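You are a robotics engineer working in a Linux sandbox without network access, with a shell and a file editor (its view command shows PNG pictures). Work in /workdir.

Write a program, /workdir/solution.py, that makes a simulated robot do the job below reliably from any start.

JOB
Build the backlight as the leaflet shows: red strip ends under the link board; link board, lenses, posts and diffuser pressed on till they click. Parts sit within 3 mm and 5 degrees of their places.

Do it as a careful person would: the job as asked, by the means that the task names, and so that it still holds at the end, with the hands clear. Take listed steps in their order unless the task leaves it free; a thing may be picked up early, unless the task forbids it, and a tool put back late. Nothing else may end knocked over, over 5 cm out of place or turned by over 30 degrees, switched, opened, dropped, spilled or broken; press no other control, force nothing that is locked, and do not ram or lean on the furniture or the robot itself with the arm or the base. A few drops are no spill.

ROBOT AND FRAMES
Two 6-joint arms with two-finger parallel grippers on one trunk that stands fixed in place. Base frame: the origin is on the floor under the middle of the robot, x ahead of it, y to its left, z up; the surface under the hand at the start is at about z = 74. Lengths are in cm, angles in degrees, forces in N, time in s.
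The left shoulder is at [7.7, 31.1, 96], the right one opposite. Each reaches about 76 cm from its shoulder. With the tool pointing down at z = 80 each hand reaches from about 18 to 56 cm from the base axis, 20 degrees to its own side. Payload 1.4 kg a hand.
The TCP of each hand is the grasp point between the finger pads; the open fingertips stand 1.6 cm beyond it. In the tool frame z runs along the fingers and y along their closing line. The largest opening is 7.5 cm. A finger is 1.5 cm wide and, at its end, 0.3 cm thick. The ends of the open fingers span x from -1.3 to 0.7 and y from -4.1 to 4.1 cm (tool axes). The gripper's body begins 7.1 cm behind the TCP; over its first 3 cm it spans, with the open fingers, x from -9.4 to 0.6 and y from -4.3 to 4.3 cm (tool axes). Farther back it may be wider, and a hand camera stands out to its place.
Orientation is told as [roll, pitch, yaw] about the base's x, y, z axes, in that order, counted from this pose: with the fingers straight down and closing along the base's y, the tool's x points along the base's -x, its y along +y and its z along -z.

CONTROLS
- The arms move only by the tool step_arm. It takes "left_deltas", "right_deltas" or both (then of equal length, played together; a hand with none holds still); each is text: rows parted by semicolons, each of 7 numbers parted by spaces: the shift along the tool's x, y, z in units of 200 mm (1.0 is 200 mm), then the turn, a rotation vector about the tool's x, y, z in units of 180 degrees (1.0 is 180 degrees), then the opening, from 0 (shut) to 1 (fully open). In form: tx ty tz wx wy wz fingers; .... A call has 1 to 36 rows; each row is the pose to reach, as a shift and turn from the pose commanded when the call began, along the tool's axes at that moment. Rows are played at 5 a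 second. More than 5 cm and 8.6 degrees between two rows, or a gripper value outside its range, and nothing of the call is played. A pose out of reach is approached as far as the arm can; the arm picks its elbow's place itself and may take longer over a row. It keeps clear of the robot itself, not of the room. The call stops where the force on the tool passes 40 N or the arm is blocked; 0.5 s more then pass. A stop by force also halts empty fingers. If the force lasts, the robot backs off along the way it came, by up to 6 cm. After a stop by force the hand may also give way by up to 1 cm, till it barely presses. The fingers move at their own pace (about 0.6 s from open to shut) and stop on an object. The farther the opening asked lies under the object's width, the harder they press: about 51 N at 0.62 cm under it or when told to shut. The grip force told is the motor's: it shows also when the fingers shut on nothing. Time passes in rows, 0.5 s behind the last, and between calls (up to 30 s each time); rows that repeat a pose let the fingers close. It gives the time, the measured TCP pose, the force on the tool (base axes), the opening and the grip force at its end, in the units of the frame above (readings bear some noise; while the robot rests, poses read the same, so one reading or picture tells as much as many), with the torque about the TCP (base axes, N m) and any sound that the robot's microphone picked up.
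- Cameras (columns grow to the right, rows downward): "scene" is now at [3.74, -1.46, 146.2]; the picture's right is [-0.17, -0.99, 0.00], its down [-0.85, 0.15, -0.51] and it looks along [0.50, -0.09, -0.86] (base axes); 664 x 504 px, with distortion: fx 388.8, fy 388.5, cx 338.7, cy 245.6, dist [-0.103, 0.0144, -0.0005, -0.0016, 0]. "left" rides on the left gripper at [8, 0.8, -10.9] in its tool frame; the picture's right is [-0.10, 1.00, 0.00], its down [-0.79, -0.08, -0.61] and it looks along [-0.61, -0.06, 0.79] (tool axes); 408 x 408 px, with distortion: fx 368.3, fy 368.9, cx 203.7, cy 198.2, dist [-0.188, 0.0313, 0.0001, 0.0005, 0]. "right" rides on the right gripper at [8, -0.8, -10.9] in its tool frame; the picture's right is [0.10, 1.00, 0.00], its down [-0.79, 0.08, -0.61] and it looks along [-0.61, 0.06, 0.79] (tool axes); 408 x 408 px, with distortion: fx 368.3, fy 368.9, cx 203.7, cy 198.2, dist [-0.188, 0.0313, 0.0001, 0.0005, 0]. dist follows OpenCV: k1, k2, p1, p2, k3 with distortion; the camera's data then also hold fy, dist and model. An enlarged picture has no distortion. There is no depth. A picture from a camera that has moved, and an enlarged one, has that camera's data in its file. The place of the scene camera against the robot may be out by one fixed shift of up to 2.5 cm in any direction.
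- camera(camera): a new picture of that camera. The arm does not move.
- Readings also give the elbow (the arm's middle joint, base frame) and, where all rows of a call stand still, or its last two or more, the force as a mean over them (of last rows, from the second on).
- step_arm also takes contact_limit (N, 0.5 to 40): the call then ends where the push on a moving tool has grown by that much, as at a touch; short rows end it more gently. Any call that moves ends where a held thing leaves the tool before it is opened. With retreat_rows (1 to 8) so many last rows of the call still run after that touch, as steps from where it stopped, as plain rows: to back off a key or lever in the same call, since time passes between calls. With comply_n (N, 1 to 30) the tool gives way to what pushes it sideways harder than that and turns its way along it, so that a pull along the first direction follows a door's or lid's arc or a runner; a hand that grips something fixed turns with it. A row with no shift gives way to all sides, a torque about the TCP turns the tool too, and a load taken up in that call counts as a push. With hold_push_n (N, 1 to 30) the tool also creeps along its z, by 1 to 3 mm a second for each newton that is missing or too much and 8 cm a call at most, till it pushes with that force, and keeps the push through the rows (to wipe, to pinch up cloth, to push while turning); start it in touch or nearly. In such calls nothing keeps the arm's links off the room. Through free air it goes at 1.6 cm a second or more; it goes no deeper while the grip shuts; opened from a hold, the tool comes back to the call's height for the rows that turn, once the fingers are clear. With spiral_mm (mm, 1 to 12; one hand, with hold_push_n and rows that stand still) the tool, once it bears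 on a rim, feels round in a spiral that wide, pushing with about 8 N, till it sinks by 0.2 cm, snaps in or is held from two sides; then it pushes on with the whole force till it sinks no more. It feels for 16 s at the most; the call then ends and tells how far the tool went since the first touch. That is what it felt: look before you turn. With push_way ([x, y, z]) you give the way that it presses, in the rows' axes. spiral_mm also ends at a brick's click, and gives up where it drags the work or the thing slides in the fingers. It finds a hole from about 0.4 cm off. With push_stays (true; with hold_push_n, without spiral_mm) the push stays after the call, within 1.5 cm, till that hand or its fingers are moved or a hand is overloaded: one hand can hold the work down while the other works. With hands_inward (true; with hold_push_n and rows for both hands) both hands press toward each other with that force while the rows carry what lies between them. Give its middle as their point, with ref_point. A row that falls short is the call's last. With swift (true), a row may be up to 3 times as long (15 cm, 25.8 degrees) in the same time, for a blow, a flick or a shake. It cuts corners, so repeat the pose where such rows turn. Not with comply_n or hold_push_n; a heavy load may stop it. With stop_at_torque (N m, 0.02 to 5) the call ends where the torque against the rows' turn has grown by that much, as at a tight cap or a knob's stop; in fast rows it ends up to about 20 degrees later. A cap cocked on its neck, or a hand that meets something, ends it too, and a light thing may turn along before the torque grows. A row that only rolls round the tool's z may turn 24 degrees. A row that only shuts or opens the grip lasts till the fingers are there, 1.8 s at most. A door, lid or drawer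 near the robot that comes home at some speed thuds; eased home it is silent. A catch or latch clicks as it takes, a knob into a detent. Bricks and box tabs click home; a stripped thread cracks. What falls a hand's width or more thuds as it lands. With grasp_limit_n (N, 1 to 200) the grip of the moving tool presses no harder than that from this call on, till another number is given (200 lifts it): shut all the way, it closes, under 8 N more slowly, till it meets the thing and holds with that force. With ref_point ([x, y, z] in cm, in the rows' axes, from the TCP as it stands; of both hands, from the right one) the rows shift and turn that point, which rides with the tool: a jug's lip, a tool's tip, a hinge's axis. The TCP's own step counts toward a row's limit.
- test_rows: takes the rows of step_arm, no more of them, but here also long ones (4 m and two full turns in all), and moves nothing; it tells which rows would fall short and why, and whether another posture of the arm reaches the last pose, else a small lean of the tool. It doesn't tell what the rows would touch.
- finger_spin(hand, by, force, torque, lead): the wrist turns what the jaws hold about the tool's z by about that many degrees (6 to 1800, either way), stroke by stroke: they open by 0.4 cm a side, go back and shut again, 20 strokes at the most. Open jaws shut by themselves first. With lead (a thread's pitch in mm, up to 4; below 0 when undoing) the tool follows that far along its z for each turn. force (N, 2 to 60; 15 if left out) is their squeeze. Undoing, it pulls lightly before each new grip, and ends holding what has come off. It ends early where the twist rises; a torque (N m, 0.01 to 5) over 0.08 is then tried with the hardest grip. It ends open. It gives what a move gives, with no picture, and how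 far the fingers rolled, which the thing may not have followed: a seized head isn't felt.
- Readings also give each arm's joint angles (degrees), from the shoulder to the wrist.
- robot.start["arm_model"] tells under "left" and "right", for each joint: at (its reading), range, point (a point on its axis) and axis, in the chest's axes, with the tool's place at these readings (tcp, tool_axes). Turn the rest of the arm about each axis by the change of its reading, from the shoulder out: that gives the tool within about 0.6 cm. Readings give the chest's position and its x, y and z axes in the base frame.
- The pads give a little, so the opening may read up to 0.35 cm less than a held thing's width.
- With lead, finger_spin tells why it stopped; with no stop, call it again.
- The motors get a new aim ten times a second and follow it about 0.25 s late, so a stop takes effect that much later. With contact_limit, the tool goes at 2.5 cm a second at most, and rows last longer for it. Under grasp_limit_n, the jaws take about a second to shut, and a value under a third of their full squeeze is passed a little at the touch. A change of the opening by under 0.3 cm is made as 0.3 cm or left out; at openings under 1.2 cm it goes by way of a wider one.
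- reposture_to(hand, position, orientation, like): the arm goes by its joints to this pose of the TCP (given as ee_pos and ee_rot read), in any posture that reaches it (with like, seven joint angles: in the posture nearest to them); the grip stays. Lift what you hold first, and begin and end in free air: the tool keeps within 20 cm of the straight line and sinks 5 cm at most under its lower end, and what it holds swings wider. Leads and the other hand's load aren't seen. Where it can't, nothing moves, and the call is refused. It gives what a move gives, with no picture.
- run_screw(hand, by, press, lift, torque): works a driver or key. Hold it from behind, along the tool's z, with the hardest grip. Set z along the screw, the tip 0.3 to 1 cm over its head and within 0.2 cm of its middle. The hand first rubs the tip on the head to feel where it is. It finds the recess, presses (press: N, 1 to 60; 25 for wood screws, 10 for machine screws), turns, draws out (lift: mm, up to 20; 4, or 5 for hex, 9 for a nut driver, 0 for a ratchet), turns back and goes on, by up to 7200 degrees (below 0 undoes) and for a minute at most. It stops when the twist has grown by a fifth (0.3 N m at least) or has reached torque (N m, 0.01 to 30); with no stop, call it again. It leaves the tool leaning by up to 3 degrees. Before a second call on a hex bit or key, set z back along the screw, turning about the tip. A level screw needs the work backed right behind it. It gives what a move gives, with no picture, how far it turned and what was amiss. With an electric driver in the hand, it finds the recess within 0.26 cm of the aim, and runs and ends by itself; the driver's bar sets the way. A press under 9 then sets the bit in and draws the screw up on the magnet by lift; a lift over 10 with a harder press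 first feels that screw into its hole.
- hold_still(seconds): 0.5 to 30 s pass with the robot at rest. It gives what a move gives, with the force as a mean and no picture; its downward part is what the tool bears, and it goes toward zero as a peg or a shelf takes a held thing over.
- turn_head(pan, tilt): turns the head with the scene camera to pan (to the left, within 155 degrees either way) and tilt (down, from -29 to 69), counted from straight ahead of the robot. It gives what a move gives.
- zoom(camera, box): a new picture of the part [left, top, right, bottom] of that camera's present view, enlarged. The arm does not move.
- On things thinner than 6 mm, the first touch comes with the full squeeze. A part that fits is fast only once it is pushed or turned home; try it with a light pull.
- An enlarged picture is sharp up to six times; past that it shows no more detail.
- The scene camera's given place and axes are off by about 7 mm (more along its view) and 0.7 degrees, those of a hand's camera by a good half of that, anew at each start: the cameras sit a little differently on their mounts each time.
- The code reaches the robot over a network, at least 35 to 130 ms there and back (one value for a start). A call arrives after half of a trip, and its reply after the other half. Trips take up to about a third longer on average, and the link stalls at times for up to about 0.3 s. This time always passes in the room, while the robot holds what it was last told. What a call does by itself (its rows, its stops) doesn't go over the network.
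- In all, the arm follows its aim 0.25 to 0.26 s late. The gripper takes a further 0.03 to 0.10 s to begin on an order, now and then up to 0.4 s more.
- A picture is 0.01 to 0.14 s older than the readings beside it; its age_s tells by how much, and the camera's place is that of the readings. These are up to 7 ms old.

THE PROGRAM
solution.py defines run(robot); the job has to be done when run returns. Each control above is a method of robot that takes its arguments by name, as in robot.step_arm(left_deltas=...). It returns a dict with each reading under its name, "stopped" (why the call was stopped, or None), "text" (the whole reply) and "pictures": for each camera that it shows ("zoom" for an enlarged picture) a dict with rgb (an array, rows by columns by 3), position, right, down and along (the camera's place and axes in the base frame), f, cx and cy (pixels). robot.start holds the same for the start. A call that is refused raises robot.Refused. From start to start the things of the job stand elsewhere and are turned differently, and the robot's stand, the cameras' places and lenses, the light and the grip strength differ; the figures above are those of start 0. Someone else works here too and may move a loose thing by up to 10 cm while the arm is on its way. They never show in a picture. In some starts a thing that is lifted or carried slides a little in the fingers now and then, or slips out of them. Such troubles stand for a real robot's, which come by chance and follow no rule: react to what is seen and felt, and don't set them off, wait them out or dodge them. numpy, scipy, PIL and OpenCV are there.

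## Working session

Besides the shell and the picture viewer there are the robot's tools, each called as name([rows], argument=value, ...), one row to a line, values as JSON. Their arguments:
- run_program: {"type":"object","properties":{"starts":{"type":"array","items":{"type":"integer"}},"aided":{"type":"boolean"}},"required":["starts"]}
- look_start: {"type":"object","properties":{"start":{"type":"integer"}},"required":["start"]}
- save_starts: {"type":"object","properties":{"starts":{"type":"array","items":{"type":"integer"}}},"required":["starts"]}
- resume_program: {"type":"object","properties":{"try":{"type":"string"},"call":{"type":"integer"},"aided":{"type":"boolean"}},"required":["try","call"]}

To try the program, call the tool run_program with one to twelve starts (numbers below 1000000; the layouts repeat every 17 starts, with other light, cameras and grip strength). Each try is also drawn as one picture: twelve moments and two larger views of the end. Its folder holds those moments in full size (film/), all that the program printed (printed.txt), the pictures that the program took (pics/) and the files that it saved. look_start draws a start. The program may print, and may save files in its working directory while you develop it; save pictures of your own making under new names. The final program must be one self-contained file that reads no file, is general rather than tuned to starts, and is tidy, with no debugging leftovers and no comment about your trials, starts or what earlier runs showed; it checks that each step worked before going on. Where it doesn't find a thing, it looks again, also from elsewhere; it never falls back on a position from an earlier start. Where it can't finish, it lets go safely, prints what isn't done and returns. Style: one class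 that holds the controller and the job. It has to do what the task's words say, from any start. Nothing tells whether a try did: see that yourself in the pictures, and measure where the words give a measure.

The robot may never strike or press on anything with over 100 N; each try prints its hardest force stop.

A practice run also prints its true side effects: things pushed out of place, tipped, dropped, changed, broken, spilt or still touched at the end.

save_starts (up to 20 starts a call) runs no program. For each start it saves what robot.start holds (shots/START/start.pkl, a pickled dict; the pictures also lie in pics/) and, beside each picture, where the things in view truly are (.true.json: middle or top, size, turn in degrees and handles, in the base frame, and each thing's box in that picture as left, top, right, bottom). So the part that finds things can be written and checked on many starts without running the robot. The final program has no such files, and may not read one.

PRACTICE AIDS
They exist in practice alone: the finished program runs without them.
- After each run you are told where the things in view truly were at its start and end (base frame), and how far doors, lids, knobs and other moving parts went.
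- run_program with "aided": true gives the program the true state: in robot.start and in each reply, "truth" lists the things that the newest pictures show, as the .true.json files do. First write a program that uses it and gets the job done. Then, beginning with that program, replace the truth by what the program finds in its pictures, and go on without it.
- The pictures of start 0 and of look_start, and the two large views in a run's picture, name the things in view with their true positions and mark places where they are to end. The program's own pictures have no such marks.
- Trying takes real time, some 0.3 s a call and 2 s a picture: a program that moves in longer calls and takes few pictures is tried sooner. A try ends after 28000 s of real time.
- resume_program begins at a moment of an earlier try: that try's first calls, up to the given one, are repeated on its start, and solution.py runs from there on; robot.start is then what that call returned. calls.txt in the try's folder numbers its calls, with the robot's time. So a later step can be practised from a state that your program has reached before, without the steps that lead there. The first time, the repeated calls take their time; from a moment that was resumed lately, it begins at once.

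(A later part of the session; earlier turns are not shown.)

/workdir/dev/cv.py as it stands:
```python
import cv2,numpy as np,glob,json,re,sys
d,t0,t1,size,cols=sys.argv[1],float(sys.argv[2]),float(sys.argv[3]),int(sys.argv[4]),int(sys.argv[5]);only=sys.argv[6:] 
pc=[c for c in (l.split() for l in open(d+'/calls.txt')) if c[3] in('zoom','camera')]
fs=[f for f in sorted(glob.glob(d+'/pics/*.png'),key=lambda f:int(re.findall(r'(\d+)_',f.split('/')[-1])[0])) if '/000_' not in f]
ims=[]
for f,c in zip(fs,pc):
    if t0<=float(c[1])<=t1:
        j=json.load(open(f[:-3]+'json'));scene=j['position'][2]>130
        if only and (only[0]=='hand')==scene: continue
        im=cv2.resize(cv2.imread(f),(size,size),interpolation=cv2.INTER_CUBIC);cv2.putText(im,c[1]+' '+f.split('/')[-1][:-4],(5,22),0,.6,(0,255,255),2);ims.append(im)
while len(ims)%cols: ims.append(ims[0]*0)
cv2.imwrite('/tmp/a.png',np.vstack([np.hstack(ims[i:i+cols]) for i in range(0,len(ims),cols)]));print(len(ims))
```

View /workdir/runs/038_start133/film.png

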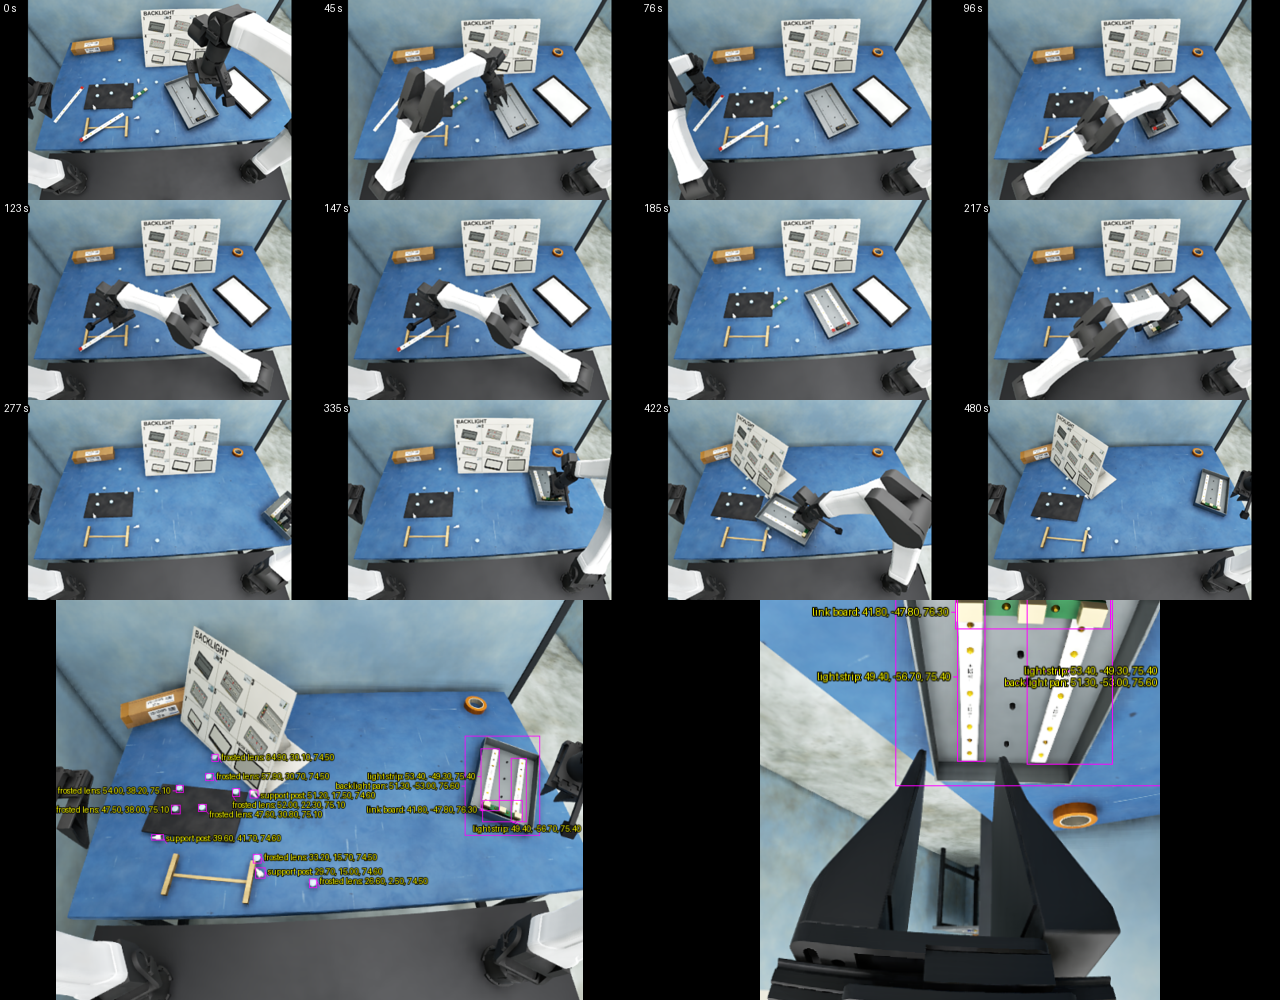

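```bash
cd /workdir; cat src/p3_base.py
```

```text
# ---------------------------------------------------------------- the robot

FULL_OPENING = 7.5
# A joint truly stands off its reading by an offset, by flex under weight, by backlash, and by a drifting rest.
JOINT_ERROR_MEAN = np.array([[0] * 6, [0, 0.05, 0.05, 0.38, 0.2, 0], [0.13, 0.04, 0, 0.02, 0.05, 0.06], [0] * 6])
JOINT_ERROR_SPREAD = np.array([[0.7, 0.7, 0.9, 1.7, 1.4, 2.0], [0.01, 0.03, 0.08, 0.2, 0.5, 0.3],
                               [0.06, 0.03, 0.03, 0.04, 0.05, 0.06], [0.08, 0.06, 0.06, 0.12, 0.12, 0.15]])
BASE_SPREAD = np.array([0.9, 0.4, 0.5, 0.2, 0.6, 0.1])
# Doubts, as spreads of a pose: of a loose part that is not quite where it was, and of a held one.
ASTRAY = np.array([0.6, 0.6, 0.25, 6, 6, 10])
CREPT, SLID = np.array([0.03, 0.01, 0.03, 0.2, 0.6, 0.2]), np.array([0.35, 0.03, 0.35, 2, 10, 2])
PLAY = np.array([0.05, 0.025, 0, 0, 0, 0.1])    # of a strip on its pins, and of the lenses on it
DETOUR, DRAG = 8, 5.0    # cost of setting a part down on its way; length of a drag
PARKED = {"left": pose((26, 43, 100), DOWN), "right": pose((18, -55, 100), spin(-60 * Z) @ DOWN)}
ASIDE = {"left": np.array([38, 30, 92.0]), "right": np.array([36, -50, 92.0])}    # where a hand waits with a part
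CLEAR_SPOT = np.array([38.0, 0.0, 0.0])    # a path that would meet a tall thing is bent toward this spot
CRUISE, APPROACH = TABLE + 6, 4.6          # lowest height on the way across; height of the first look over a goal
FARTHEST = 81.0                            # no hand gets to a part that lies farther ahead
STRETCHED = 32                             # angle of the elbow under which the arm follows badly
HOVER = 0.55                               # height over its entry at which a part is lined up
SIGHT = np.array([-0.45, 0.0, 0.89])       # tool axes: where a hand camera sees well, just ahead of the fingers
MISHAPS = (RuntimeError, ValueError, IndexError, cv2.error)    # a failed check, or a picture that allows no fit
TILES = [[u, v, u + 224, v + 170] for v in (100, 250) for u in (30, 235, 440)]    # of the scene camera's view


class Backlight:
    """Controller and job. One Kalman filter holds the errors of arms and cameras and the poses of all parts."""

    def __init__(self, robot):
        self.robot = robot
        self.reply = robot.start
        self.clicks = 0
        self.covariance = np.zeros((0, 0))
        self.nodes, self.numbers = [], itertools.count()
        self.head = self.pan = None
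        self.ground = np.full(MAP_SIZE, TABLE, np.float32)
        self.bare, self.beyond = np.zeros((2, *MAP_SIZE), bool)
        self.arms = {hand: self.new_arm(hand) for hand in SIDE}
        self.seats = seats()
        self.setbacks, self.mishaps, self.detour = [], 0, DETOUR
        self.rolls = itertools.cycle((0, 70, -70))
        self.up_to_date = self.oriented = self.closed = False

    def note(self, text):
        print(f"{self.reply['time_s']:4.0f} s  {text}")

    def call(self, control, **arguments):
        """Calls a control of the robot, keeps its readings and listens for clicks."""
        try:
            reply = getattr(self.robot, control)(**arguments)
        except self.robot.Refused as refusal:
            raise RuntimeError(f"{control} was refused: {refusal}") from refusal
        heard = str(reply.get("heard"))
        self.clicks += ("snap" in heard or "click" in heard) - ("pop" in heard)
        if "left_ee_pos" in reply:
            self.reply = reply
        return reply

    def attempt(self, step, *arguments):
        """Tries a step and notes what goes wrong in it. Tells whether it went through."""
        try:
            step(*arguments)
        except MISHAPS as mishap:
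            self.note(mishap)
            return False
        return True

    # ------------------------------------------------------------ what is known

    def new_node(self, kind, covariance, **fields):
        old, size = len(self.covariance), len(covariance)
        self.covariance = np.pad(self.covariance, (0, size))
        self.covariance[old:, old:] = covariance
        node = Record(number=next(self.numbers), kind=kind, slots=np.arange(old, old + size), **fields)
        self.nodes.append(node)
        return node

    def new_thing(self, kind, local, spread, parent=None):
        return self.new_node(kind, np.diag(np.square(spread)), local=local, parent=parent)

    def new_arm(self, hand):
        tool = self.read_tool(hand)
        joints = solve_joints(hand, tool)
        base = self.new_thing("base", pose(shoulder(hand)), BASE_SPREAD)
        arm = self.new_node("arm", np.diag(JOINT_ERROR_SPREAD.ravel() ** 2), hand=hand, parent=base, joints=joints,
                            aim=joints, aim_known=True, errors=JOINT_ERROR_MEAN.copy(), slack=np.zeros(6),
                            trail=TRAIL.copy(), opening=FULL_OPENING, grasp=None)
        arm.lens = prepare(self.robot.start["pictures"][hand])
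        arm.mount = inverse(tool) @ arm.lens.told
        arm.camera = self.new_thing("camera", arm.mount, [0.3] * 3 + [0.35] * 3, arm)
        return arm

    def forget(self, node):
        keep = np.setdiff1d(np.arange(len(self.covariance)), node.slots)
        self.covariance = self.covariance[np.ix_(keep, keep)]
        self.nodes.remove(node)
        for other in self.nodes:
            other.slots = np.searchsorted(keep, other.slots)

    def loosen(self, node, spread):
        self.covariance[node.slots, node.slots] += np.square(spread)

    def reattach(self, thing, parent, where, spread):
        """Gives a thing a new parent and a pose (in the base frame) that owes nothing to earlier pictures."""
        thing.parent, thing.local = parent, inverse(self.where(parent)) @ where
        self.covariance[thing.slots, :] = self.covariance[:, thing.slots] = 0
        self.loosen(thing, spread)

    def tie(self, thing, witness):
        """A thing on the table whose place was told by a camera or a hand shares that one's error."""
        point = thing.local[:3, 3]
        sight = point - self.where(witness)[:3, 3] if witness.kind == "camera" else Z
        rows = self.sensitivity(witness, point)
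        rows[:3] -= np.outer(sight / sight[2], rows[2])
        rows[3:5] = 0
        shared = rows @ self.covariance
        self.covariance[thing.slots, :] += shared
        self.covariance[:, thing.slots] += shared.T
        self.covariance[np.ix_(thing.slots, thing.slots)] += shared @ rows.T

    def error_terms(self, arm, joints):
        return np.array([np.ones(6), weight_torques(arm.hand, joints), arm.slack, np.ones(6)])

    def joint_errors(self, arm, joints):
        return (arm.errors * self.error_terms(arm, joints)).sum(axis=0)

    def footing(self, arm):
        """Takes the arm's nominal poses to true ones."""
        return arm.parent.local @ pose(-shoulder(arm.hand))

    def true_joints(self, arm, tools):
        return solve_joints(arm.hand, inverse(self.footing(arm)) @ tools)

    def motor_joints(self, arm, tool):
        """The joint readings at which the tool truly has this pose."""
        joints = self.true_joints(arm, tool)
        return joints - self.joint_errors(arm, joints)

    def where(self, node):
        if node is None:
            return np.eye(4)
        if node.kind == "arm":
            return self.footing(node) @ forward(node.hand, node.joints + self.joint_errors(node, node.joints))
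        return self.where(node.parent) @ node.local

    def sensitivity(self, node, point):
        """How a node moves, as a twist about a point, with each unknown of the filter."""
        rows = np.zeros((6, len(self.covariance)))
        while node is not None:
            if node.kind == "arm":
                points, axes, _ = linkage(node.hand, node.joints + self.joint_errors(node, node.joints))
                columns = twist_columns(axes, carry(self.footing(node), points), point)
                rows[:, node.slots] = np.hstack([columns * term for term in self.error_terms(node, node.joints)])
            else:
                axes = self.where(node.parent)[:3, :3]
                rows[:3, node.slots[:3]] = axes
                rows[:, node.slots[3:]] = twist_columns(axes.T, self.where(node)[:3, 3], point)
            node = node.parent
        return rows

    def absorb(self, fit):
        self.loosen(fit.node, fit.doubt)
        gain = self.covariance @ fit.sensitivity.T @ np.linalg.inv(np.eye(6) + fit.information @ fit.spread)
        change = gain @ fit.pull
        self.covariance -= gain @ fit.information @ fit.sensitivity @ self.covariance
        self.covariance = (self.covariance + self.covariance.T) / 2
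        for node in self.nodes:
            own = change[node.slots]
            if node.kind == "arm":
                node.errors += own.reshape(4, 6)
                continue
            if node.kind in ROUND:    # a turn about its own axis can't be seen
                own[3:] -= node.local[:3, 2] * (own[3:] @ node.local[:3, 2])
            node.local = nudged(node.local, own)

    # ------------------------------------------------------------ looking

    def things(self, *kinds):
        return [node for node in self.nodes if node.kind in (kinds or SHAPES)]

    def fingers(self, arm, nearer=0.0):
        half = self.reply[arm.hand + "_width"] / 2 - nearer
        return [(FINGERS[side], self.where(arm) @ pose(side * half * Y)) for side in (1, -1)]

    def robot_shapes(self, camera):
        """The shapes of the robot that may hide something from a camera."""
        found = [(PLATE, np.eye(4))]
        if camera is not self.head:
            return found + self.fingers(camera.parent, 0.04) + [(PALM, self.where(camera.parent))]
        for arm in self.arms.values():
            points = carry(self.footing(arm), linkage(arm.hand, arm.joints)[0])
            found += [(limb, pose(a, swing(Z, b - a))) for limb, a, b in zip(LIMBS, points[1:], points[2:])]
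            found += self.fingers(arm) + [(GRIPPER, self.where(arm))]
        return found

    def screens(self, picture, node):
        """The shapes that may stand between the camera and a thing."""
        eye, found = self.where(picture.camera)[:3, 3], self.robot_shapes(picture.camera)
        sight = unit(self.where(node)[:3, 3] - eye)
        for thing in self.things():
            body, where = SHAPES[thing.kind], self.where(thing)
            if thing is not node and norm(np.cross(where[:3, 3] - eye, sight)) < body.radius + SHAPES[node.kind].radius:
                found.append((body, where))
        return found

    def compare(self, picture, node, doubt=0, body=None, where=None):
        """Matches a node with a picture; doubt is a spread added to its own for this search."""
        finger = body is not None
        body, where = (body, where) if finger else (SHAPES[node.kind], self.where(node))
        camera = self.where(picture.camera) @ picture.turned
        if not inside(picture, project(picture, carry(inverse(camera) @ where, body.edges[::5, :3]))).any():
            return None
        rows = self.sensitivity(node, where[:3, 3]) - self.sensitivity(picture.camera, where[:3, 3])
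        doubt = np.zeros(len(node.slots)) + doubt
        own = rows[:, node.slots] * doubt
        spread = rows @ self.covariance @ rows.T + own @ own.T + np.diag([0.015] * 3 + [0.06] * 3) ** 2
        fit = match(picture, camera, body, where, spread, [] if finger else self.screens(picture, node))
        if fit:
            fit.node, fit.doubt, fit.sensitivity, fit.spread = node, doubt, rows, spread
            plausible = {"lens": right_way_up, "strip": right_way_round}.get(node.kind)
            if plausible and node.parent is None and not plausible(picture, camera, nudged(where, fit.twist)):
                fit.share *= 0.6
            if node.kind == "board":    # its shaded sides seldom show
                fit.share *= 1.15
            if node.kind == "post" and node.parent is None and self.within("diffuser", where[:3, 3]):
                fit.share *= 1.2    # white on white, its outline is faint
        return fit

    def observe(self, picture, node, doubt=0, least=0.62, **finger):
        """Takes in what a picture shows of a node. Tells whether it is there, or None where it is out of sight."""
        fit = self.compare(picture, node, doubt, **finger)
        if not fit or fit.count < 24:
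            return None
        if fit.share < least or fit.surprise > 30:
            return False
        self.absorb(fit)
        return True

    def snap(self, arm, point=None, half=95):
        """A picture of a hand's camera: its whole view, or enlarged round a point."""
        if point is None:
            picture = self.call("camera", camera=arm.hand)["pictures"][arm.hand]
        else:
            pixel = project(arm.lens, carry(inverse(self.where(arm.camera)), point))
            pixel = np.clip(pixel, half, arm.lens.size - 1 - half).astype(int).tolist()
            box_ = [middle + side * half for side in (-1, 1) for middle in pixel]
            picture = self.call("zoom", camera=arm.hand, box=box_)["pictures"]["zoom"]
        picture = prepare(picture)
        picture.camera, picture.turned = arm.camera, np.eye(4)
        return picture

    def take_in(self, picture, but=None):
        """Observes the things in a picture, the large ones first, and drops small ones that are plainly not there."""
        for thing in sorted(self.things(), key=lambda thing: (thing is not self.pan, -SHAPES[thing.kind].radius)):
            if thing is not but and self.observe(picture, thing) is False and thing.kind in ROUND and not thing.parent:
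                if self.observe(picture, thing, ASTRAY, least=0.7) is False:
                    self.forget(thing)
                    self.up_to_date &= self.missing(thing.kind) <= 0

    def look_at(self, arm, thing, point=None, half=95):
        """Takes in a new picture, with one thing last. Tells whether that one is there, or None."""
        picture = self.snap(arm, point, half)
        self.take_in(picture, thing)
        return picture, self.observe(picture, thing)

    # ------------------------------------------------------------ moving

    def read_tool(self, hand):
        turn = Rotation.from_euler("xyz", self.reply[hand + "_ee_rot"], degrees=True).as_matrix()
        return pose(self.reply[hand + "_ee_pos"], turn @ DOWN)

    def track(self, arm, joints):
        """Takes new joint readings: backlash is taken up, and the drifting errors lose their memory."""
        change = joints - arm.joints
        arm.joints, arm.slack = joints, np.clip(arm.slack - change / 0.2, -1, 1)
        kept = np.exp(-np.minimum(abs(change), 0.5) / 3 - norm(change) / 40)
        slots = arm.slots[-6:]
        arm.errors[-1] *= kept
        self.covariance[slots, :] *= kept[:, None]
        self.covariance[:, slots] *= kept
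        self.covariance[slots, slots] += (1 - kept ** 2) * JOINT_ERROR_SPREAD[-1] ** 2

    def play(self, arm, path):
        """Plays joint aims, one to a row."""
        for first in range(0, len(path), 36):
            rows, back = path[first:first + 36], inverse(forward(arm.hand, arm.aim))
            steps = [back @ forward(arm.hand, joints) for joints in rows]
            numbers = [(*step[:3, 3] / 20, *spin_of(step) / 180, arm.opening / FULL_OPENING) for step in steps]
            text = ";".join(" ".join(f"{number:.6f}" for number in row) for row in numbers)
            reply = self.call("step_arm", **{arm.hand + "_deltas": text})
            joints = solve_joints(arm.hand, self.read_tool(arm.hand))
            if len(rows) > 1:
                self.track(arm, joints - rows[-1] + rows[-2])
            self.track(arm, joints)
            arm.aim = rows[-1]
            if reply["stopped"]:    # both arms then aim at where they are
                for each in self.arms.values():
                    each.aim, each.aim_known = each.joints, False
                raise RuntimeError(f"the {arm.hand} arm stopped: {reply['stopped']}")
            short = re.search(r"out of reach[^\n]*?rows? (\d+)", reply["text"])
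            if short:    # that row was the last one played
                arm.aim, arm.aim_known = rows[int(short[1]) - 1], False
                raise RuntimeError(f"a pose is out of the {arm.hand} arm's reach")

    def rows_along(self, arm, corners, pace=1.0):
        """Rows along a line of joint aims, easing in and out."""
        corners = np.array([arm.aim, *corners])
        tools = [forward(arm.hand, joints) for joints in corners]
        lengths = [max(norm(b[:3, 3] - a[:3, 3]) / 4.2, norm(spin_of(inverse(a) @ b)) / 7.4, abs(step).max() / 9, 1e-6)
                   for a, b, step in zip(tools, tools[1:], np.diff(corners, axis=0))]
        along = np.r_[0, np.cumsum(lengths)] / pace
        count = int(np.ceil(along[-1] + min(2, 3 * along[-1])))
        speeds = np.minimum(1, 0.35 * np.minimum(np.arange(count) + 1, count - np.arange(count)))
        while speeds.sum() < along[-1] and count > 1:
            speeds = np.insert(speeds, len(speeds) // 2, 1)
        marks = np.cumsum(speeds) / speeds.sum() * along[-1]
        return list(np.array([np.interp(marks, along, column) for column in corners.T]).T)

    def lag(self, arm):
        return norm(twist_to(forward(arm.hand, arm.aim), forward(arm.hand, arm.joints))[:3])

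    def drawn_in(self, arm, tool):
        """A pose in free air, brought a little nearer to the shoulder if it would stretch the arm."""
        back = unit((shoulder(arm.hand) - tool[:3, 3]) * (1, 1, 0))
        tools = np.array([shifted(tool, length * back) for length in np.arange(0, 3, 0.1)])
        return tools[np.minimum(self.true_joints(arm, tools)[:, 2], STRETCHED).argmax()]

    def reach(self, arm, goal, via=(), pace=1.0, free=True):
        """Brings the joint readings to a goal, aiming past it by what each joint trails."""
        before, last_leg = arm.joints, goal - (via[-1] if len(via) else arm.joints)
        way = (last_leg > 0).astype(int)
        ahead = arm.trail[way, range(6)]
        aim = np.where(abs(last_leg) > 0.04, goal + np.sign(last_leg) * ahead, goal if len(via) else arm.aim)
        rows = self.rows_along(arm, np.clip([*via, aim], JOINT_LOW + 0.3, JOINT_HIGH - 0.3), pace)
        self.play(arm, rows + rows[-1:])
        if free and (abs(arm.aim - arm.joints).max() > 4 or self.lag(arm) > 2.4 or goal[2] < STRETCHED + 6):
            self.play(arm, rows[-1:] * 14)    # a nearly stretched arm comes to rest late
            if self.lag(arm) > 2.8:
                arm.aim, arm.aim_known = arm.joints, False
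                raise RuntimeError(f"the {arm.hand} arm does not follow its aim")
        if free and not len(via):
            slid = (arm.joints - before) * np.sign(last_leg) > 0.08
            surplus = np.clip((arm.aim - arm.joints) * np.sign(last_leg), -0.3, TRAIL[0] + 0.7) - ahead
            stuck = 0.6 * np.maximum(surplus, 0) * (abs(last_leg) > 0.04)
            arm.trail[way, range(6)] += np.where(slid, 0.3 * surplus, stuck)

    def glide(self, arm, tool, pace=0.6, free=True):
        """A straight move of the tool to a true pose; a free one gives way to the robot's plate."""
        start, points = self.where(arm), self.bulk(arm)
        twist = twist_to(tool, start)
        tools = np.array([nudged(start, twist * part) for part in np.linspace(0, 1, 13)])
        if free and overreach(tools[1:], points).max() > 0.3:
            tools = skirting(tools, points)
        else:
            tools = tools[::12 // min(int(norm(twist[:3]) / 3) + 1, 4)]
        *via, goal = (self.motor_joints(arm, step) for step in tools[1:])
        self.reach(arm, goal, via, pace, free)

    def bulk(self, arm):
        """Points round a hand and what it holds, in the tool's frame."""
        if not arm.grasp:
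            return hand_points(arm.opening)
        thing = arm.grasp.thing
        return np.vstack([hand_points(arm.grasp.width), carry(thing.local, SHAPES[thing.kind].points)])

    def travel(self, arm, tool):
        """Up, across and down to a true pose, round the robot's plate and the tall things."""
        self.attempt(self.regain_aim, arm)
        points = self.bulk(arm)
        tool = self.drawn_in(arm, shifted(tool, overreach(tool, points, LEEWAY) * X))
        start, goal = self.true_joints(arm, np.array([self.where(arm), tool]))
        count = int(abs(goal - start).max() / 6) + 1
        step = twist_to(tool, self.where(arm))
        if norm(step * (1, 1, 0, 0.2, 0.2, 0.2)) < 2:
            return self.glide(arm, tool) if norm(step) > 0.01 else None
        tools = self.footing(arm) @ [forward(arm.hand, joints) for joints in np.linspace(start, goal, count + 1)]
        tools[:, 2, 3] = np.linspace(tools[0, 2, 3], tools[-1, 2, 3], count + 1)
        lifts = np.maximum(CRUISE - carry_each(tools, points)[..., 2].min(axis=1), 0)
        tools[:, 2, 3] += lifts
        ways, bends = unit((CLEAR_SPOT - tools[:, :3, 3]) * (1, 0.5, 0)), np.zeros(count + 1)
        for _ in range(14):
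            bends[1:-1] += (clearance(self.ground, shifted(tools, ways * bends[:, None]), points) < 0)[1:-1]
        bends[1:-1] = np.max([bends[1:-1] + 1.5 * (bends[1:-1] > 0), bends[:-2] - 1, bends[2:] - 1], axis=0)
        tools = skirting(shifted(tools, ways * bends[:, None]), points, 2)
        via = [self.motor_joints(arm, self.drawn_in(arm, step)) for step in tools]
        return self.reach(arm, self.motor_joints(arm, tool), via[int(lifts[0] < 0.3):len(via) - int(lifts[-1] < 0.3)])

    def park(self, arm):
        """Takes a hand out of the way of the other one and of the scene camera."""
        now, goal = self.where(arm), PARKED[arm.hand]
        if arm.grasp:
            turn = heading(ASIDE[arm.hand] - shoulder(arm.hand)) - SIDE[arm.hand] * arm.joints[0]
            goal = pose(ASIDE[arm.hand], spin(turn * Z) @ now[:3, :3])
        if norm(goal[:3, 3] - now[:3, 3]) > 4:
            self.travel(arm, goal)

    def park_both(self):
        for arm in self.arms.values():
            self.park(arm)

    def go(self, arm, tool):
        """Travels to a true pose, with the other hand out of the way."""
        for other in self.arms.values():
            if other is not arm:
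                self.park(other)
        self.travel(arm, tool)

    def regain_aim(self, arm):
        """After a stop the robot's own aim is unknown; a move by joints, in free air, sets it anew."""
        if not arm.aim_known:
            joints = np.clip(arm.joints, JOINT_LOW + 2, JOINT_HIGH - 2)
            tool = self.drawn_in(arm, shifted(forward(arm.hand, joints), 0.5 * Z))
            tool = shifted(tool, overreach(tool, self.bulk(arm), 2) * X)
            turn = Rotation.from_matrix(tool[:3, :3] @ DOWN).as_euler("xyz", degrees=True)
            self.call("reposture_to", hand=arm.hand, position=tool[:3, 3].tolist(), orientation=turn.tolist(),
                      like=list(self.reply[arm.hand + "_joint angles"]))
            arm.aim, arm.aim_known = solve_joints(arm.hand, tool), True
            self.track(arm, solve_joints(arm.hand, self.read_tool(arm.hand)))

    def grip(self, arm, opening, rows=4):
        arm.opening = float(np.clip(opening, 0, FULL_OPENING))
        self.play(arm, [arm.aim] * rows)
        return self.reply[arm.hand + "_width"]

    def levers(self, arm, point):
        points, axes, _ = linkage(arm.hand, arm.joints + self.joint_errors(arm, arm.joints))
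        return twist_columns(axes, carry(self.footing(arm), points), point)

    def trim(self, arm, point, miss, drop=0.0):
        """Takes out a small level miss of a point by the wrist alone, while the shoulder may lower it."""
        levers = self.levers(arm, point)
        rows = levers[[0, 1, 5], 3:] * [[1], [1], [0.1]]
        change = np.linalg.solve(rows.T @ rows + 1e-4 * np.eye(3), rows.T @ (miss[0], miss[1], 0.1 * miss[5]))
        self.reach(arm, arm.joints + np.r_[0, -drop / levers[2, 1], 0, change], pace=0.4 if drop else 1, free=not drop)

    def lowered(self, arm, where, drop):
        """Where a pose that rides with the hand gets to when the shoulder alone lowers it."""
        lever = self.levers(arm, where[:3, 3])[:, 1]
        return nudged(where, -drop * lever / lever[2])

    def loaded(self, arm, force):
        return bends(arm.hand, arm.joints + self.joint_errors(arm, arm.joints), force)

    def push(self, arm, force, rows=3):
        path = self.rows_along(arm, [arm.joints + self.loaded(arm, force)], 0.5)
        self.play(arm, path + path[-1:] * rows)
```

```bash
cd /workdir; cat src/p6_handle.py src/p7_job.py
```

```text
    # ------------------------------------------------------------ handling

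    def lift(self, arm, height=APPROACH):
        self.glide(arm, self.drawn_in(arm, shifted(self.where(arm), height * Z)))

    def come_over(self, arm, thing, hold):
        """Travels to a point over a loose part and makes sure that the part still lies there."""
        before = self.where(thing)
        self.go(arm, shifted(before @ hold, APPROACH * Z))
        picture, seen = self.look_at(arm, thing)
        if seen or self.observe(picture, thing, ASTRAY, least=max(0.75 - 0.07 * self.mishaps, 0.5)) is not False:
            return
        self.forget(thing)
        self.rummage(arm, picture, before[:3, 3])
        self.up_to_date &= self.missing(thing.kind) <= 0 and thing.kind != "diffuser"    # too large for one view
        raise RuntimeError(f"the {thing.kind} does not lie as it did")

    def pick(self, grasp):
        arm, thing = grasp.arm, grasp.thing

        def goal(height=0.0):
            return shifted(self.where(thing) @ grasp.hold, height * Z)

        arm.opening = grasp.opening
        self.setbacks.append(goal())
        self.come_over(arm, thing, grasp.hold)
        room = clearance(self.heights(thing), goal(), hand_points(grasp.opening, grasp.width))
        if room < -0.3 or (room > 0.3 and grasp.thin) or joint_margin(self.true_joints(arm, goal())) < 0.3:
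            raise RuntimeError(f"the {thing.kind} needs another grasp")
        for height in (1.5, 0.6):
            self.glide(arm, goal(height))
            self.look_at(arm, thing, goal()[:3, 3])
        for _ in range(4):
            miss = twist_to(goal(), self.where(arm))
            if miss[2] < -0.1:
                self.glide(arm, goal(), 0.5, free=False)
            elif norm(miss[:2]) > 0.2 and not grasp.thin:
                self.trim(arm, goal()[:3, 3], miss * (1, 1, 0, 0, 0, 0))
        self.log("at grasp", twist_to(goal(), self.where(arm)))
        if twist_to(goal(), self.where(arm))[2] < -0.6:
            raise RuntimeError(f"something keeps the fingers from the {thing.kind}")
        if grasp.thin:
            self.push(arm, 3)
        if thing.kind in ROUND:    # its size in a close view tells how far off it is
            self.look_at(arm, thing, carry(self.where(thing), SHAPES[thing.kind].middle), 55)
        offset = twist_to(inverse(self.where(arm)) @ goal(), np.eye(4))
        self.up_to_date, was_up_to_date = False, self.up_to_date
        width = self.grip(arm, 0)
        self.log("width", width, offset)
        if not -0.36 < width - grasp.width < 0.15:
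            raise RuntimeError(f"the fingers missed the {thing.kind}")
        # The pads centre the part and turn it square; in their own plane it stays as it lay.
        held = nudged(np.eye(4), offset * (1, 0, 1, 0, 1, 0)) @ inverse(grasp.hold)
        self.reattach(thing, arm, self.where(arm) @ held, [0.1, 0.05, 0.1, 1.5, 1.5, 1])
        arm.grasp, self.up_to_date = grasp, was_up_to_date
        self.lift(arm)
        self.check_hold(arm, self.snap(arm, None if SHAPES[thing.kind].radius > 6 else self.where(arm)[:3, 3]))
        self.setbacks.pop()

    def check_hold(self, arm, picture):
        """Sees how the held part sits in the fingers, for it may have slid."""
        grasp = arm.grasp
        if self.reply[arm.hand + "_width"] < grasp.width - 0.5:
            raise RuntimeError(f"the {grasp.thing.kind} has left the fingers")
        fits = [self.compare(picture, grasp.thing, doubt) for doubt in (CREPT, SLID)]
        fits = [fit for fit in fits if fit and fit.count >= 24 and fit.share > 0.5]
        if fits:    # where the outline in view fits many poses, a slide must show plainly
            margin = {"lens": 0.25, "post": 0.25, "diffuser": 0.15}.get(grasp.thing.kind, 0.06)
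            self.absorb(max(fits, key=lambda fit: fit.share - margin * (fit is not fits[0])))
        self.log("hold", [(round(fit.share, 2), fit.count, round(fit.surprise)) for fit in fits],
                 twist_to(grasp.thing.local @ grasp.hold, np.eye(4)))
        grasp.hold = inverse(grasp.thing.local)

    def let_go(self, arm, gap):
        self.grip(arm, self.reply[arm.hand + "_width"] + gap)
        arm.grasp = None

    def put_down(self, arm, plan):
        """Sets the held part down on the way to its seat."""
        thing, carried = arm.grasp.thing, plan.tool @ arm.grasp.thing.local

        def goal(height):
            return shifted(carried @ inverse(thing.local), height * Z)

        self.detour += DETOUR
        self.go(arm, goal(APPROACH))
        picture = self.snap(arm)
        self.check_hold(arm, picture)
        self.take_in(picture, thing)
        if angle(goal(0)[:3, 2], plan.tool[:3, 2]) > 5:
            raise RuntimeError(f"the {thing.kind} has turned in the fingers")
        self.glide(arm, goal(0.6))
        self.glide(arm, goal(0), 0.5, free=False)
        self.push(arm, 2.5, rows=2)
        self.push(arm, 0, rows=1)
        miss = twist_to(self.where(thing), carried)
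        self.log("put", miss)
        if norm(miss[:3]) > 1.5 or miss[2] > 0.55 + 0.3 * self.mishaps:
            self.setbacks.append(plan.tool)
            raise RuntimeError(f"the {thing.kind} does not come down on the table")
        self.let_go(arm, 0.9)
        self.reattach(thing, None, nudged(plan.rest, miss * (1, 1, 0, 0, 0, 1)), [0.2, 0.2, 0.03, 0.7, 0.7, 4])
        self.tie(thing, arm)
        self.lift(arm)
        self.come_over(arm, thing, inverse(self.where(thing)) @ shifted(self.where(arm), -APPROACH * Z))

    def drag(self, plan):
        """Slides a part with the closed fingertips, resting lightly on it or just behind it."""
        arm, thing = plan.arm, plan.thing
        arm.opening = 0.0
        self.come_over(arm, thing, plan.hold)
        self.glide(arm, shifted(self.where(thing) @ plan.hold, Z))
        self.look_at(arm, thing, self.where(thing)[:3, 3])
        start = self.where(thing) @ plan.hold
        self.setbacks.append(start)
        self.forget(thing)
        self.up_to_date = False
        self.glide(arm, start, 0.5, free=False)
        self.push(arm, 2)
        load = self.loaded(arm, 2)
        path = [self.motor_joints(arm, shifted(start, part * plan.length * plan.way)) + load
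                for part in np.linspace(0.2, 1.2, 6)]
        self.play(arm, self.rows_along(arm, path, 0.15))
        self.lift(arm)

    def press(self, arm, hardest):
        """Presses down, harder and harder, till something clicks. Tells whether it did."""
        before, force = self.clicks, 8.0
        while True:
            pushed = self.attempt(self.push, arm, force)
            felt = norm(self.reply[arm.hand + "_ft_force"])
            self.log("push", force, self.reply[arm.hand + "_ft_force"], self.clicks - before)
            harder = min(force + 6, hardest, force * 38 / max(felt, 1))
            if self.clicks > before or harder < force + 1 or not pushed:
                break
            force = harder
        self.attempt(self.push, arm, 0.5, 2)
        return self.clicks > before

    def look_at_seat(self, arm, near):
        """Sees the held part and the pan in one picture, and makes sure that the pan has not been moved."""
        thing = arm.grasp.thing
        point = carry(self.where(arm), 1.5 * Z) if near and SHAPES[thing.kind].radius < 6 else None
        picture = self.snap(arm, point, 110)
        self.check_hold(arm, picture)
        for node in self.things("strip", "lens") if thing.kind == "lens" else ():
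            self.loosen(node, PLAY * (node.parent is self.pan))
        fits = [self.compare(picture, node) for node in self.things() if self.pan in (node, node.parent)]
        fits = [fit for fit in fits if fit and fit.count >= 24]
        self.log("seat", [(fit.node.kind, round(fit.share, 2), fit.count, round(fit.surprise)) for fit in fits])
        if not near and fits and sum(fit.share * fit.count for fit in fits) < 0.5 * sum(fit.count for fit in fits):
            self.up_to_date = False
            raise RuntimeError("the pan is not where it was")
        for fit in fits:
            self.observe(picture, fit.node, least=0.52)
        if thing.kind == "diffuser" or abs(arm.grasp.hold[0, 3]) > 6:    # the hand's camera misses its far end
            self.observe(self.view_of_pan(), thing, least=0.55)

    def view_of_pan(self):
        """An enlarged picture of the pan from the scene camera."""
        lens = prepare(self.robot.start["pictures"]["scene"])
        pixel = project(lens, carry(inverse(self.where(self.head)), self.where(self.pan)[:3, 3] + 3 * Z))
        box_ = [*(pixel - (125, 95)).astype(int).tolist(), *(pixel + (125, 95)).astype(int).tolist()]
        picture = prepare(self.call("zoom", camera="scene", box=box_)["pictures"]["zoom"])
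        picture.camera, picture.turned = self.head, np.eye(4)
        return picture

    def miss(self, thing, goal, where):
        """The twist that takes a part from a pose to its goal, and how far that moves the part's holes sideways."""
        twist = twist_to(goal, where) * (1, 1, 1, 1, 1, thing.kind not in ROUND)
        return twist, norm(twist[:2]) + np.radians(abs(twist[5])) * 0.6 * SHAPES[thing.kind].radius

    def line_up(self, arm, entry):
        """Brings the held part, by looking and trimming, to where the shoulder will lower it into its place."""
        thing = arm.grasp.thing
        for attempt in range(8):
            self.look_at_seat(arm, near=True)
            where = self.where(thing)
            height = where[2, 3] - entry()[2, 3]
            miss, aside = self.miss(thing, entry(), self.lowered(arm, where, height))
            self.log("miss", height, miss)
            slant = norm(miss[3:5]) / (1 + 0.15 * attempt)
            if not 0.15 < height < 0.9 or norm(miss[:2]) > 0.5 or slant > (1.1 if SHAPES[thing.kind].radius > 6 else 3):
                if height < 0.9:
                    self.lift(arm, 1.2)
                self.glide(arm, self.lowered(arm, entry(), -HOVER) @ inverse(thing.local))
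            elif aside > 0.07 + 0.03 * attempt:
                self.trim(arm, where[:3, 3], miss)
            else:
                return
        raise RuntimeError(f"the {thing.kind} can't be lined up")

    def ease_in(self, arm, place):
        """Lowers the held part by the shoulder alone; if it lands on its pins, slides it till it drops over them."""
        thing, clicks = arm.grasp.thing, self.clicks
        slide, drop = np.zeros(6), twist_to(self.where(thing), place())[2]
        for attempt in range(9):
            self.trim(arm, self.where(thing)[:3, 3], slide, drop + 0.27)
            self.log("down", twist_to(self.where(thing), place(0)))
            self.look_at_seat(arm, near=True)
            miss, aside = self.miss(thing, place(UNPRESSED[thing.kind]), self.where(thing))
            self.log("seen down", twist_to(self.where(thing), place(0)))
            if self.clicks > clicks or np.hypot(aside, min(miss[2], 0)) < (0.5 if thing.kind == "diffuser" else 0.22):
                return
            if aside > 0.8 or miss[2] < -0.8:    # something may lie in the way
                self.up_to_date = False
                break
            slide, drop = miss * (1 + 0.15 * (attempt + 1) / max(aside, 0.25)), 0
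            if attempt > 3 or (attempt > 0 and aside < 0.12):    # the view does not tell the way: feel round
                slide = miss + np.r_[0.33 * spin(135 * attempt * Z) @ X, 0, 0, 0]
        raise RuntimeError(f"the {thing.kind} came down beside its place")

    def install(self, arm, seat, turn):
        """Takes the held part to its seat, presses it home and lets go."""
        thing = arm.grasp.thing

        def place(height=ENTRY[seat.kind]):
            return shifted(self.site(seat) @ turn, height * Z)

        self.setbacks.append(place(0) @ inverse(thing.local))
        self.go(arm, place(APPROACH) @ inverse(thing.local))
        self.look_at_seat(arm, near=False)
        tool = place(0) @ inverse(thing.local)
        if (clearance(self.heights(), tool, hand_points(arm.grasp.width)) < -0.3
                or joint_margin(self.true_joints(arm, tool)) < 0.3):
            raise RuntimeError(f"the {thing.kind} has turned in the fingers")
        self.glide(arm, shifted(self.lowered(arm, place(), -HOVER), 0.9 * Z) @ inverse(thing.local))
        self.look_at_seat(arm, near=True)
        self.glide(arm, self.lowered(arm, place(), -HOVER) @ inverse(thing.local))
        self.line_up(arm, place)
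        before = self.clicks
        self.ease_in(arm, place)
        if seat.kind in ("strip", "diffuser"):
            self.push(arm, PUSH[seat.kind])
            self.log("pushed", twist_to(self.where(thing), place(0)))
            if twist_to(self.where(thing), place(0))[2] > 0.28 + 0.3 * (seat.kind == "diffuser"):
                raise RuntimeError(f"the {thing.kind} does not go down")
            self.push(arm, 0.5, rows=2)
        elif self.clicks == before and not self.press(arm, min(PUSH[seat.kind] + 2 * len(self.setbacks), 38)):
            arm.grasp.failed = True
            raise RuntimeError(f"the {thing.kind} did not click")
        self.let_go(arm, 0.6)
        self.reattach(thing, self.pan, place(0), 0.02)
        self.loosen(self.pan, (0.03, 0.03, 0, 0, 0, 0.1))
        seat.thing = thing
        self.setbacks.pop()
        self.lift(arm)
        if seat.kind == "strip":
            self.check_seat(seat, self.snap(arm))

    def check_seat(self, seat, picture):
        """Measures how a part that does not click lies; one that is not down on its place counts as loose again."""
        thing = seat.thing
        home = thing.local
        self.take_in(picture, thing)
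        seen = self.observe(picture, thing, (0.2, 0.2, 0.2, 2, 1, 1), least=0.55)
        ends = SHAPES[thing.kind].corners
        apart = norm(carry(thing.local, ends) - carry(home, ends)).max()
        self.log("check", seen, apart, twist_to(thing.local, home))
        if seen is False or apart > (0.36 if seat.kind == "strip" else 0.6):
            seat.thing, self.up_to_date = None, bool(seen) and self.up_to_date
            self.reattach(thing, None, self.where(thing), [0.1, 0.1, 0.1, 1, 1, 1])
            raise RuntimeError(f"the {thing.kind} is not down on its place")
        self.reattach(thing, self.pan, self.where(self.pan) @ home, [0.04, 0.04, 0.03, 0.3, 0.1, 0.2])

    def press_on(self, spot):
        """Presses with closed fingertips on a spot, given in the pan's frame. Tells whether something clicked."""
        point, options = carry(self.where(self.pan), spot), []
        for arm, lean, roll in itertools.product(self.arms.values(), range(-10, 31, 5), range(-90, 91, 30)):
            axes = spin(heading(point - shoulder(arm.hand)) * Z) @ spin(-lean * Y) @ spin(roll * Z) @ DOWN
            tool = pose(point - FINGER_TIP * axes[:, 2], axes)
            cost = self.visit_costs(arm, tool[None])[0] + abs(lean) / 10 + cramp(arm.hand, tool, 34)
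            options.append(Record(cost=cost, arm=arm, tool=tool))
        best = min(options, key=lambda option: option.cost)
        if not np.isfinite(best.cost):
            return False
        best.arm.opening = 0.0
        self.go(best.arm, shifted(best.tool, 2 * Z))
        self.grip(best.arm, 0, rows=2)
        self.glide(best.arm, best.tool, 0.4, free=False)
        clicked = self.press(best.arm, 38)
        self.lift(best.arm, 3)
        return clicked

    # ------------------------------------------------------------ the job

    def get_bearings(self):
        """Finds the things, and learns how arms and cameras truly stand."""
        self.call("turn_head", pan=float(self.robot.start["head pan, tilt"][0]), tilt=58)
        self.survey()
        for _ in range(3):
            seen = [self.calibrate(arm) for arm in self.arms.values()]
            if not self.survey() and all(seen):
                break
            for arm in self.arms.values():
                self.loosen(arm, JOINT_ERROR_SPREAD.ravel())
                self.loosen(arm.parent, BASE_SPREAD)
        self.oriented = True

    def recover(self):
        """After a mishap: frees the hands from the work, and notes a part that has been lost."""
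        afresh = self.mishaps % 4 == 3    # when mishaps mount up, nothing is taken on trust
        for arm in self.arms.values():
            width = self.reply[arm.hand + "_width"]
            if arm.grasp and width < arm.grasp.width - 0.5:
                self.forget(arm.grasp.thing)
                arm.grasp, self.up_to_date = None, False
            if not arm.grasp and arm.opening < width + 0.3:
                self.grip(arm, width + 0.8)
            low = carry(self.where(arm), self.bulk(arm))[:, 2].min()
            if low < TABLE + 4.2:
                self.lift(arm, TABLE + 4.8 - low)
            arm.aim_known &= self.lag(arm) < 1.6 and not afresh
        self.up_to_date &= not afresh

    def advance(self, seat):
        """Does the next thing that brings a part nearer to a seat."""
        if not self.up_to_date:
            self.survey()
        arm = self.holder()
        if arm:
            grasp = arm.grasp
            grasp.heights = self.heights()
            cost, turn = self.seat_plan(grasp, seat)
            cost += 100 * grasp.failed
            plan = self.best_rest(grasp, seat) if cost > self.detour else None
            self.log("holding", cost, plan and (plan.cost, plan.total, plan.flips, plan.rest[:3, 3]))
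            if plan and plan.total + self.detour - DETOUR / 2 < cost:
                return self.put_down(arm, plan)
            return self.install(arm, seat, turn) if np.isfinite(cost) else self.unload()
        if not self.loose(seat.kind):
            self.survey()
            self.search(seat.kind)
            self.mishaps += 4 * (not self.loose(seat.kind))
        grasp = self.best_grasp(self.candidates(seat.kind), seat)
        if not grasp or (grasp.cost > 9 and len(self.setbacks) % 3 == 2):    # a cramped grasp may keep failing
            plans = [plan for thing in ([grasp.thing] if grasp else self.loose(seat.kind))
                     for plan in self.drag_plans(thing)]
            if plans:
                return self.drag(min(plans, key=lambda plan: plan.cost))
        if grasp:
            self.log("pick", seat.kind, grasp.arm.hand, self.where(grasp.thing)[:3, 3], grasp.effort, grasp.total, grasp.width,
                     grasp.hold[:3, 3], angle((self.where(grasp.thing) @ grasp.hold)[:3, 2], -Z), grasp.thin)
            return self.pick(grasp)
        for thing in self.loose(seat.kind)[:1]:
            self.peer(self.where(thing)[:3, 3], next(self.rolls), thing)
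        raise RuntimeError(f"no {seat.kind} can be reached")

    def persist(self, what, done, step, *arguments):
        """Repeats a step, through some mishaps, till something is done."""
        self.setbacks, self.mishaps, self.detour = [], 0, DETOUR
        for _ in range(40):
            if not self.attempt(step, *arguments):
                self.mishaps += 1
                self.attempt(self.recover)
            if done():
                return
            if self.mishaps > 13:
                break
        raise RuntimeError(f"gave up on {what}")

    def fill(self, seat):
        self.persist(f"a {seat.kind}", lambda: seat.thing, self.advance, seat)

    def inspect(self):
        """Makes sure that the parts put in so far are on their places, before the next one covers them."""
        self.survey()
        picture = self.view_of_pan()
        self.observe(picture, self.pan)
        self.log("inspect", [(seat.kind[0], *(lambda f: (round(f.share, 2), f.count, round(f.surprise)) if f else ())(self.compare(picture, seat.thing))) for seat in self.seats if seat.thing])
        least = 0.7 if self.next_seat().kind == "board" else 0.4
        for seat in self.seats:
            if seat.thing and self.observe(picture, seat.thing, least=least) is False:
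                self.note(f"a {seat.kind} has left its place")
                self.forget(seat.thing)
                seat.thing, self.up_to_date = None, False

    def close_cover(self):
        """Presses the diffuser home: in its middle, else along its frame."""
        self.park_both()
        self.check_seat(self.seats[-1], self.view_of_pan())
        self.closed = any(self.press_on(spot) for spot in COVER_SPOTS)
        if not self.closed:
            raise RuntimeError("the diffuser did not click")

    def next_seat(self):
        return next((seat for seat in self.seats if not seat.thing), None)

    def assemble(self):
        self.persist("finding the things", lambda: self.oriented, self.get_bearings)
        for _ in range(len(self.seats) + 8):
            if self.next_seat() and self.next_seat().kind in ("board", "diffuser"):
                self.attempt(self.inspect)
            if self.next_seat():
                self.fill(self.next_seat())
            elif not self.attempt(self.close_cover):
                self.recover()
            if self.closed:
                return

    def unload(self):
        """Lays a part that is still in a hand on a free place, as it hangs in the fingers."""
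        arm = self.holder()
        if arm:
            thing, heights = arm.grasp.thing, self.heights()
            places = self.free_places(next(seat for seat in self.seats if seat.kind == thing.kind), heights)
            hanging = self.where(thing)[:3, :3]
            lengthwise = spin(-heading(hanging[:, int(thing.kind == "board")]) * Z) @ hanging
            tools = np.array([*(places.poses @ pose(axes=lengthwise) @ inverse(thing.local)), self.where(arm)])
            tools[:, 2, 3] -= clearance(heights, tools, self.bulk(arm))
            tool = tools[(self.visit_costs(arm, tools) + np.r_[places.costs, 100]).argmin()]
            self.go(arm, shifted(tool, APPROACH * Z))
            self.glide(arm, tool, free=False)
            self.let_go(arm, 1.2)
            self.forget(thing)
            self.up_to_date = False
            self.lift(arm)

    def build(self):
        self.attempt(self.assemble)
        for step in (self.recover, self.unload, self.recover, self.park_both):
            self.attempt(step)
        undone = [seat.kind for seat in self.seats if not seat.thing] + ["the diffuser's click"] * (not self.closed)
        self.note("not done: " + ", ".join(undone) if undone else "the backlight is built")


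def run(robot):
    Backlight(robot).build()
```

```bash
cd /workdir; awk '$2>190 && $2<300' runs/038_start133/calls.txt | cut -c1-200; python3 dev/cv.py runs/038_start133 195 275 380 5
```

```text
106 191.1 s step_arm
107 191.1 s zoom
108 192.4 s step_arm
109 192.4 s zoom
110 193.7 s step_arm
111 195.2 s step_arm
112 197.0 s step_arm
113 197.1 s zoom
114 200.8 s step_arm
115 200.8 s camera
116 202.8 s step_arm
117 202.8 s zoom
118 204.5 s step_arm
119 204.5 s zoom
120 205.8 s step_arm
121 205.9 s zoom
122 207.2 s step_arm
123 207.3 s zoom
124 208.9 s step_arm
125 208.9 s zoom
126 211.5 s step_arm
127 213.5 s step_arm
128 215.4 s step_arm
129 217.1 s step_arm
130 218.4 s step_arm
131 219.8 s step_arm
132 221.4 s step_arm
133 224.7 s step_arm
134 226.5 s step_arm
135 227.9 s reposture_to
136 230.5 s step_arm
137 230.5 s camera
138 232.5 s step_arm
139 233.7 s step_arm
140 235.3 s step_arm
141 236.6 s step_arm
142 238.2 s step_arm
143 240.0 s step_arm
144 240.0 s camera
145 242.4 s step_arm
146 243.8 s step_arm
147 247.8 s step_arm
148 247.8 s zoom
149 247.9 s zoom
150 248.0 s zoom
151 248.0 s zoom
152 248.1 s zoom
153 248.2 s zoom
154 259.9 s reposture_to
155 263.5 s step_arm
156 263.6 s camera
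157 265.5 s step_arm
158 265.5 s zoom
159 266.9 s step_arm
160 267.0 s zoom
161 268.4 s step_arm
162 270.0 s step_arm
163 271.7 s step_arm
164 271.8 s zoom
165 276.8 s step_arm
166 276.9 s camera
167 278.6 s step_arm
168 279.8 s step_arm
169 281.4 s step_arm
170 282.7 s step_arm
171 284.3 s step_arm
172 285.9 s step_arm
173 289.2 s step_arm
174 290.0 s reposture_to
175 292.2 s step_arm
176 295.6 s step_arm
177 296.9 s step_arm
178 297.0 s zoom
179 297.1 s zoom
180 297.1 s zoom
181 297.2 s zoom
182 297.3 s zoom
183 297.3 s zoom
20
```

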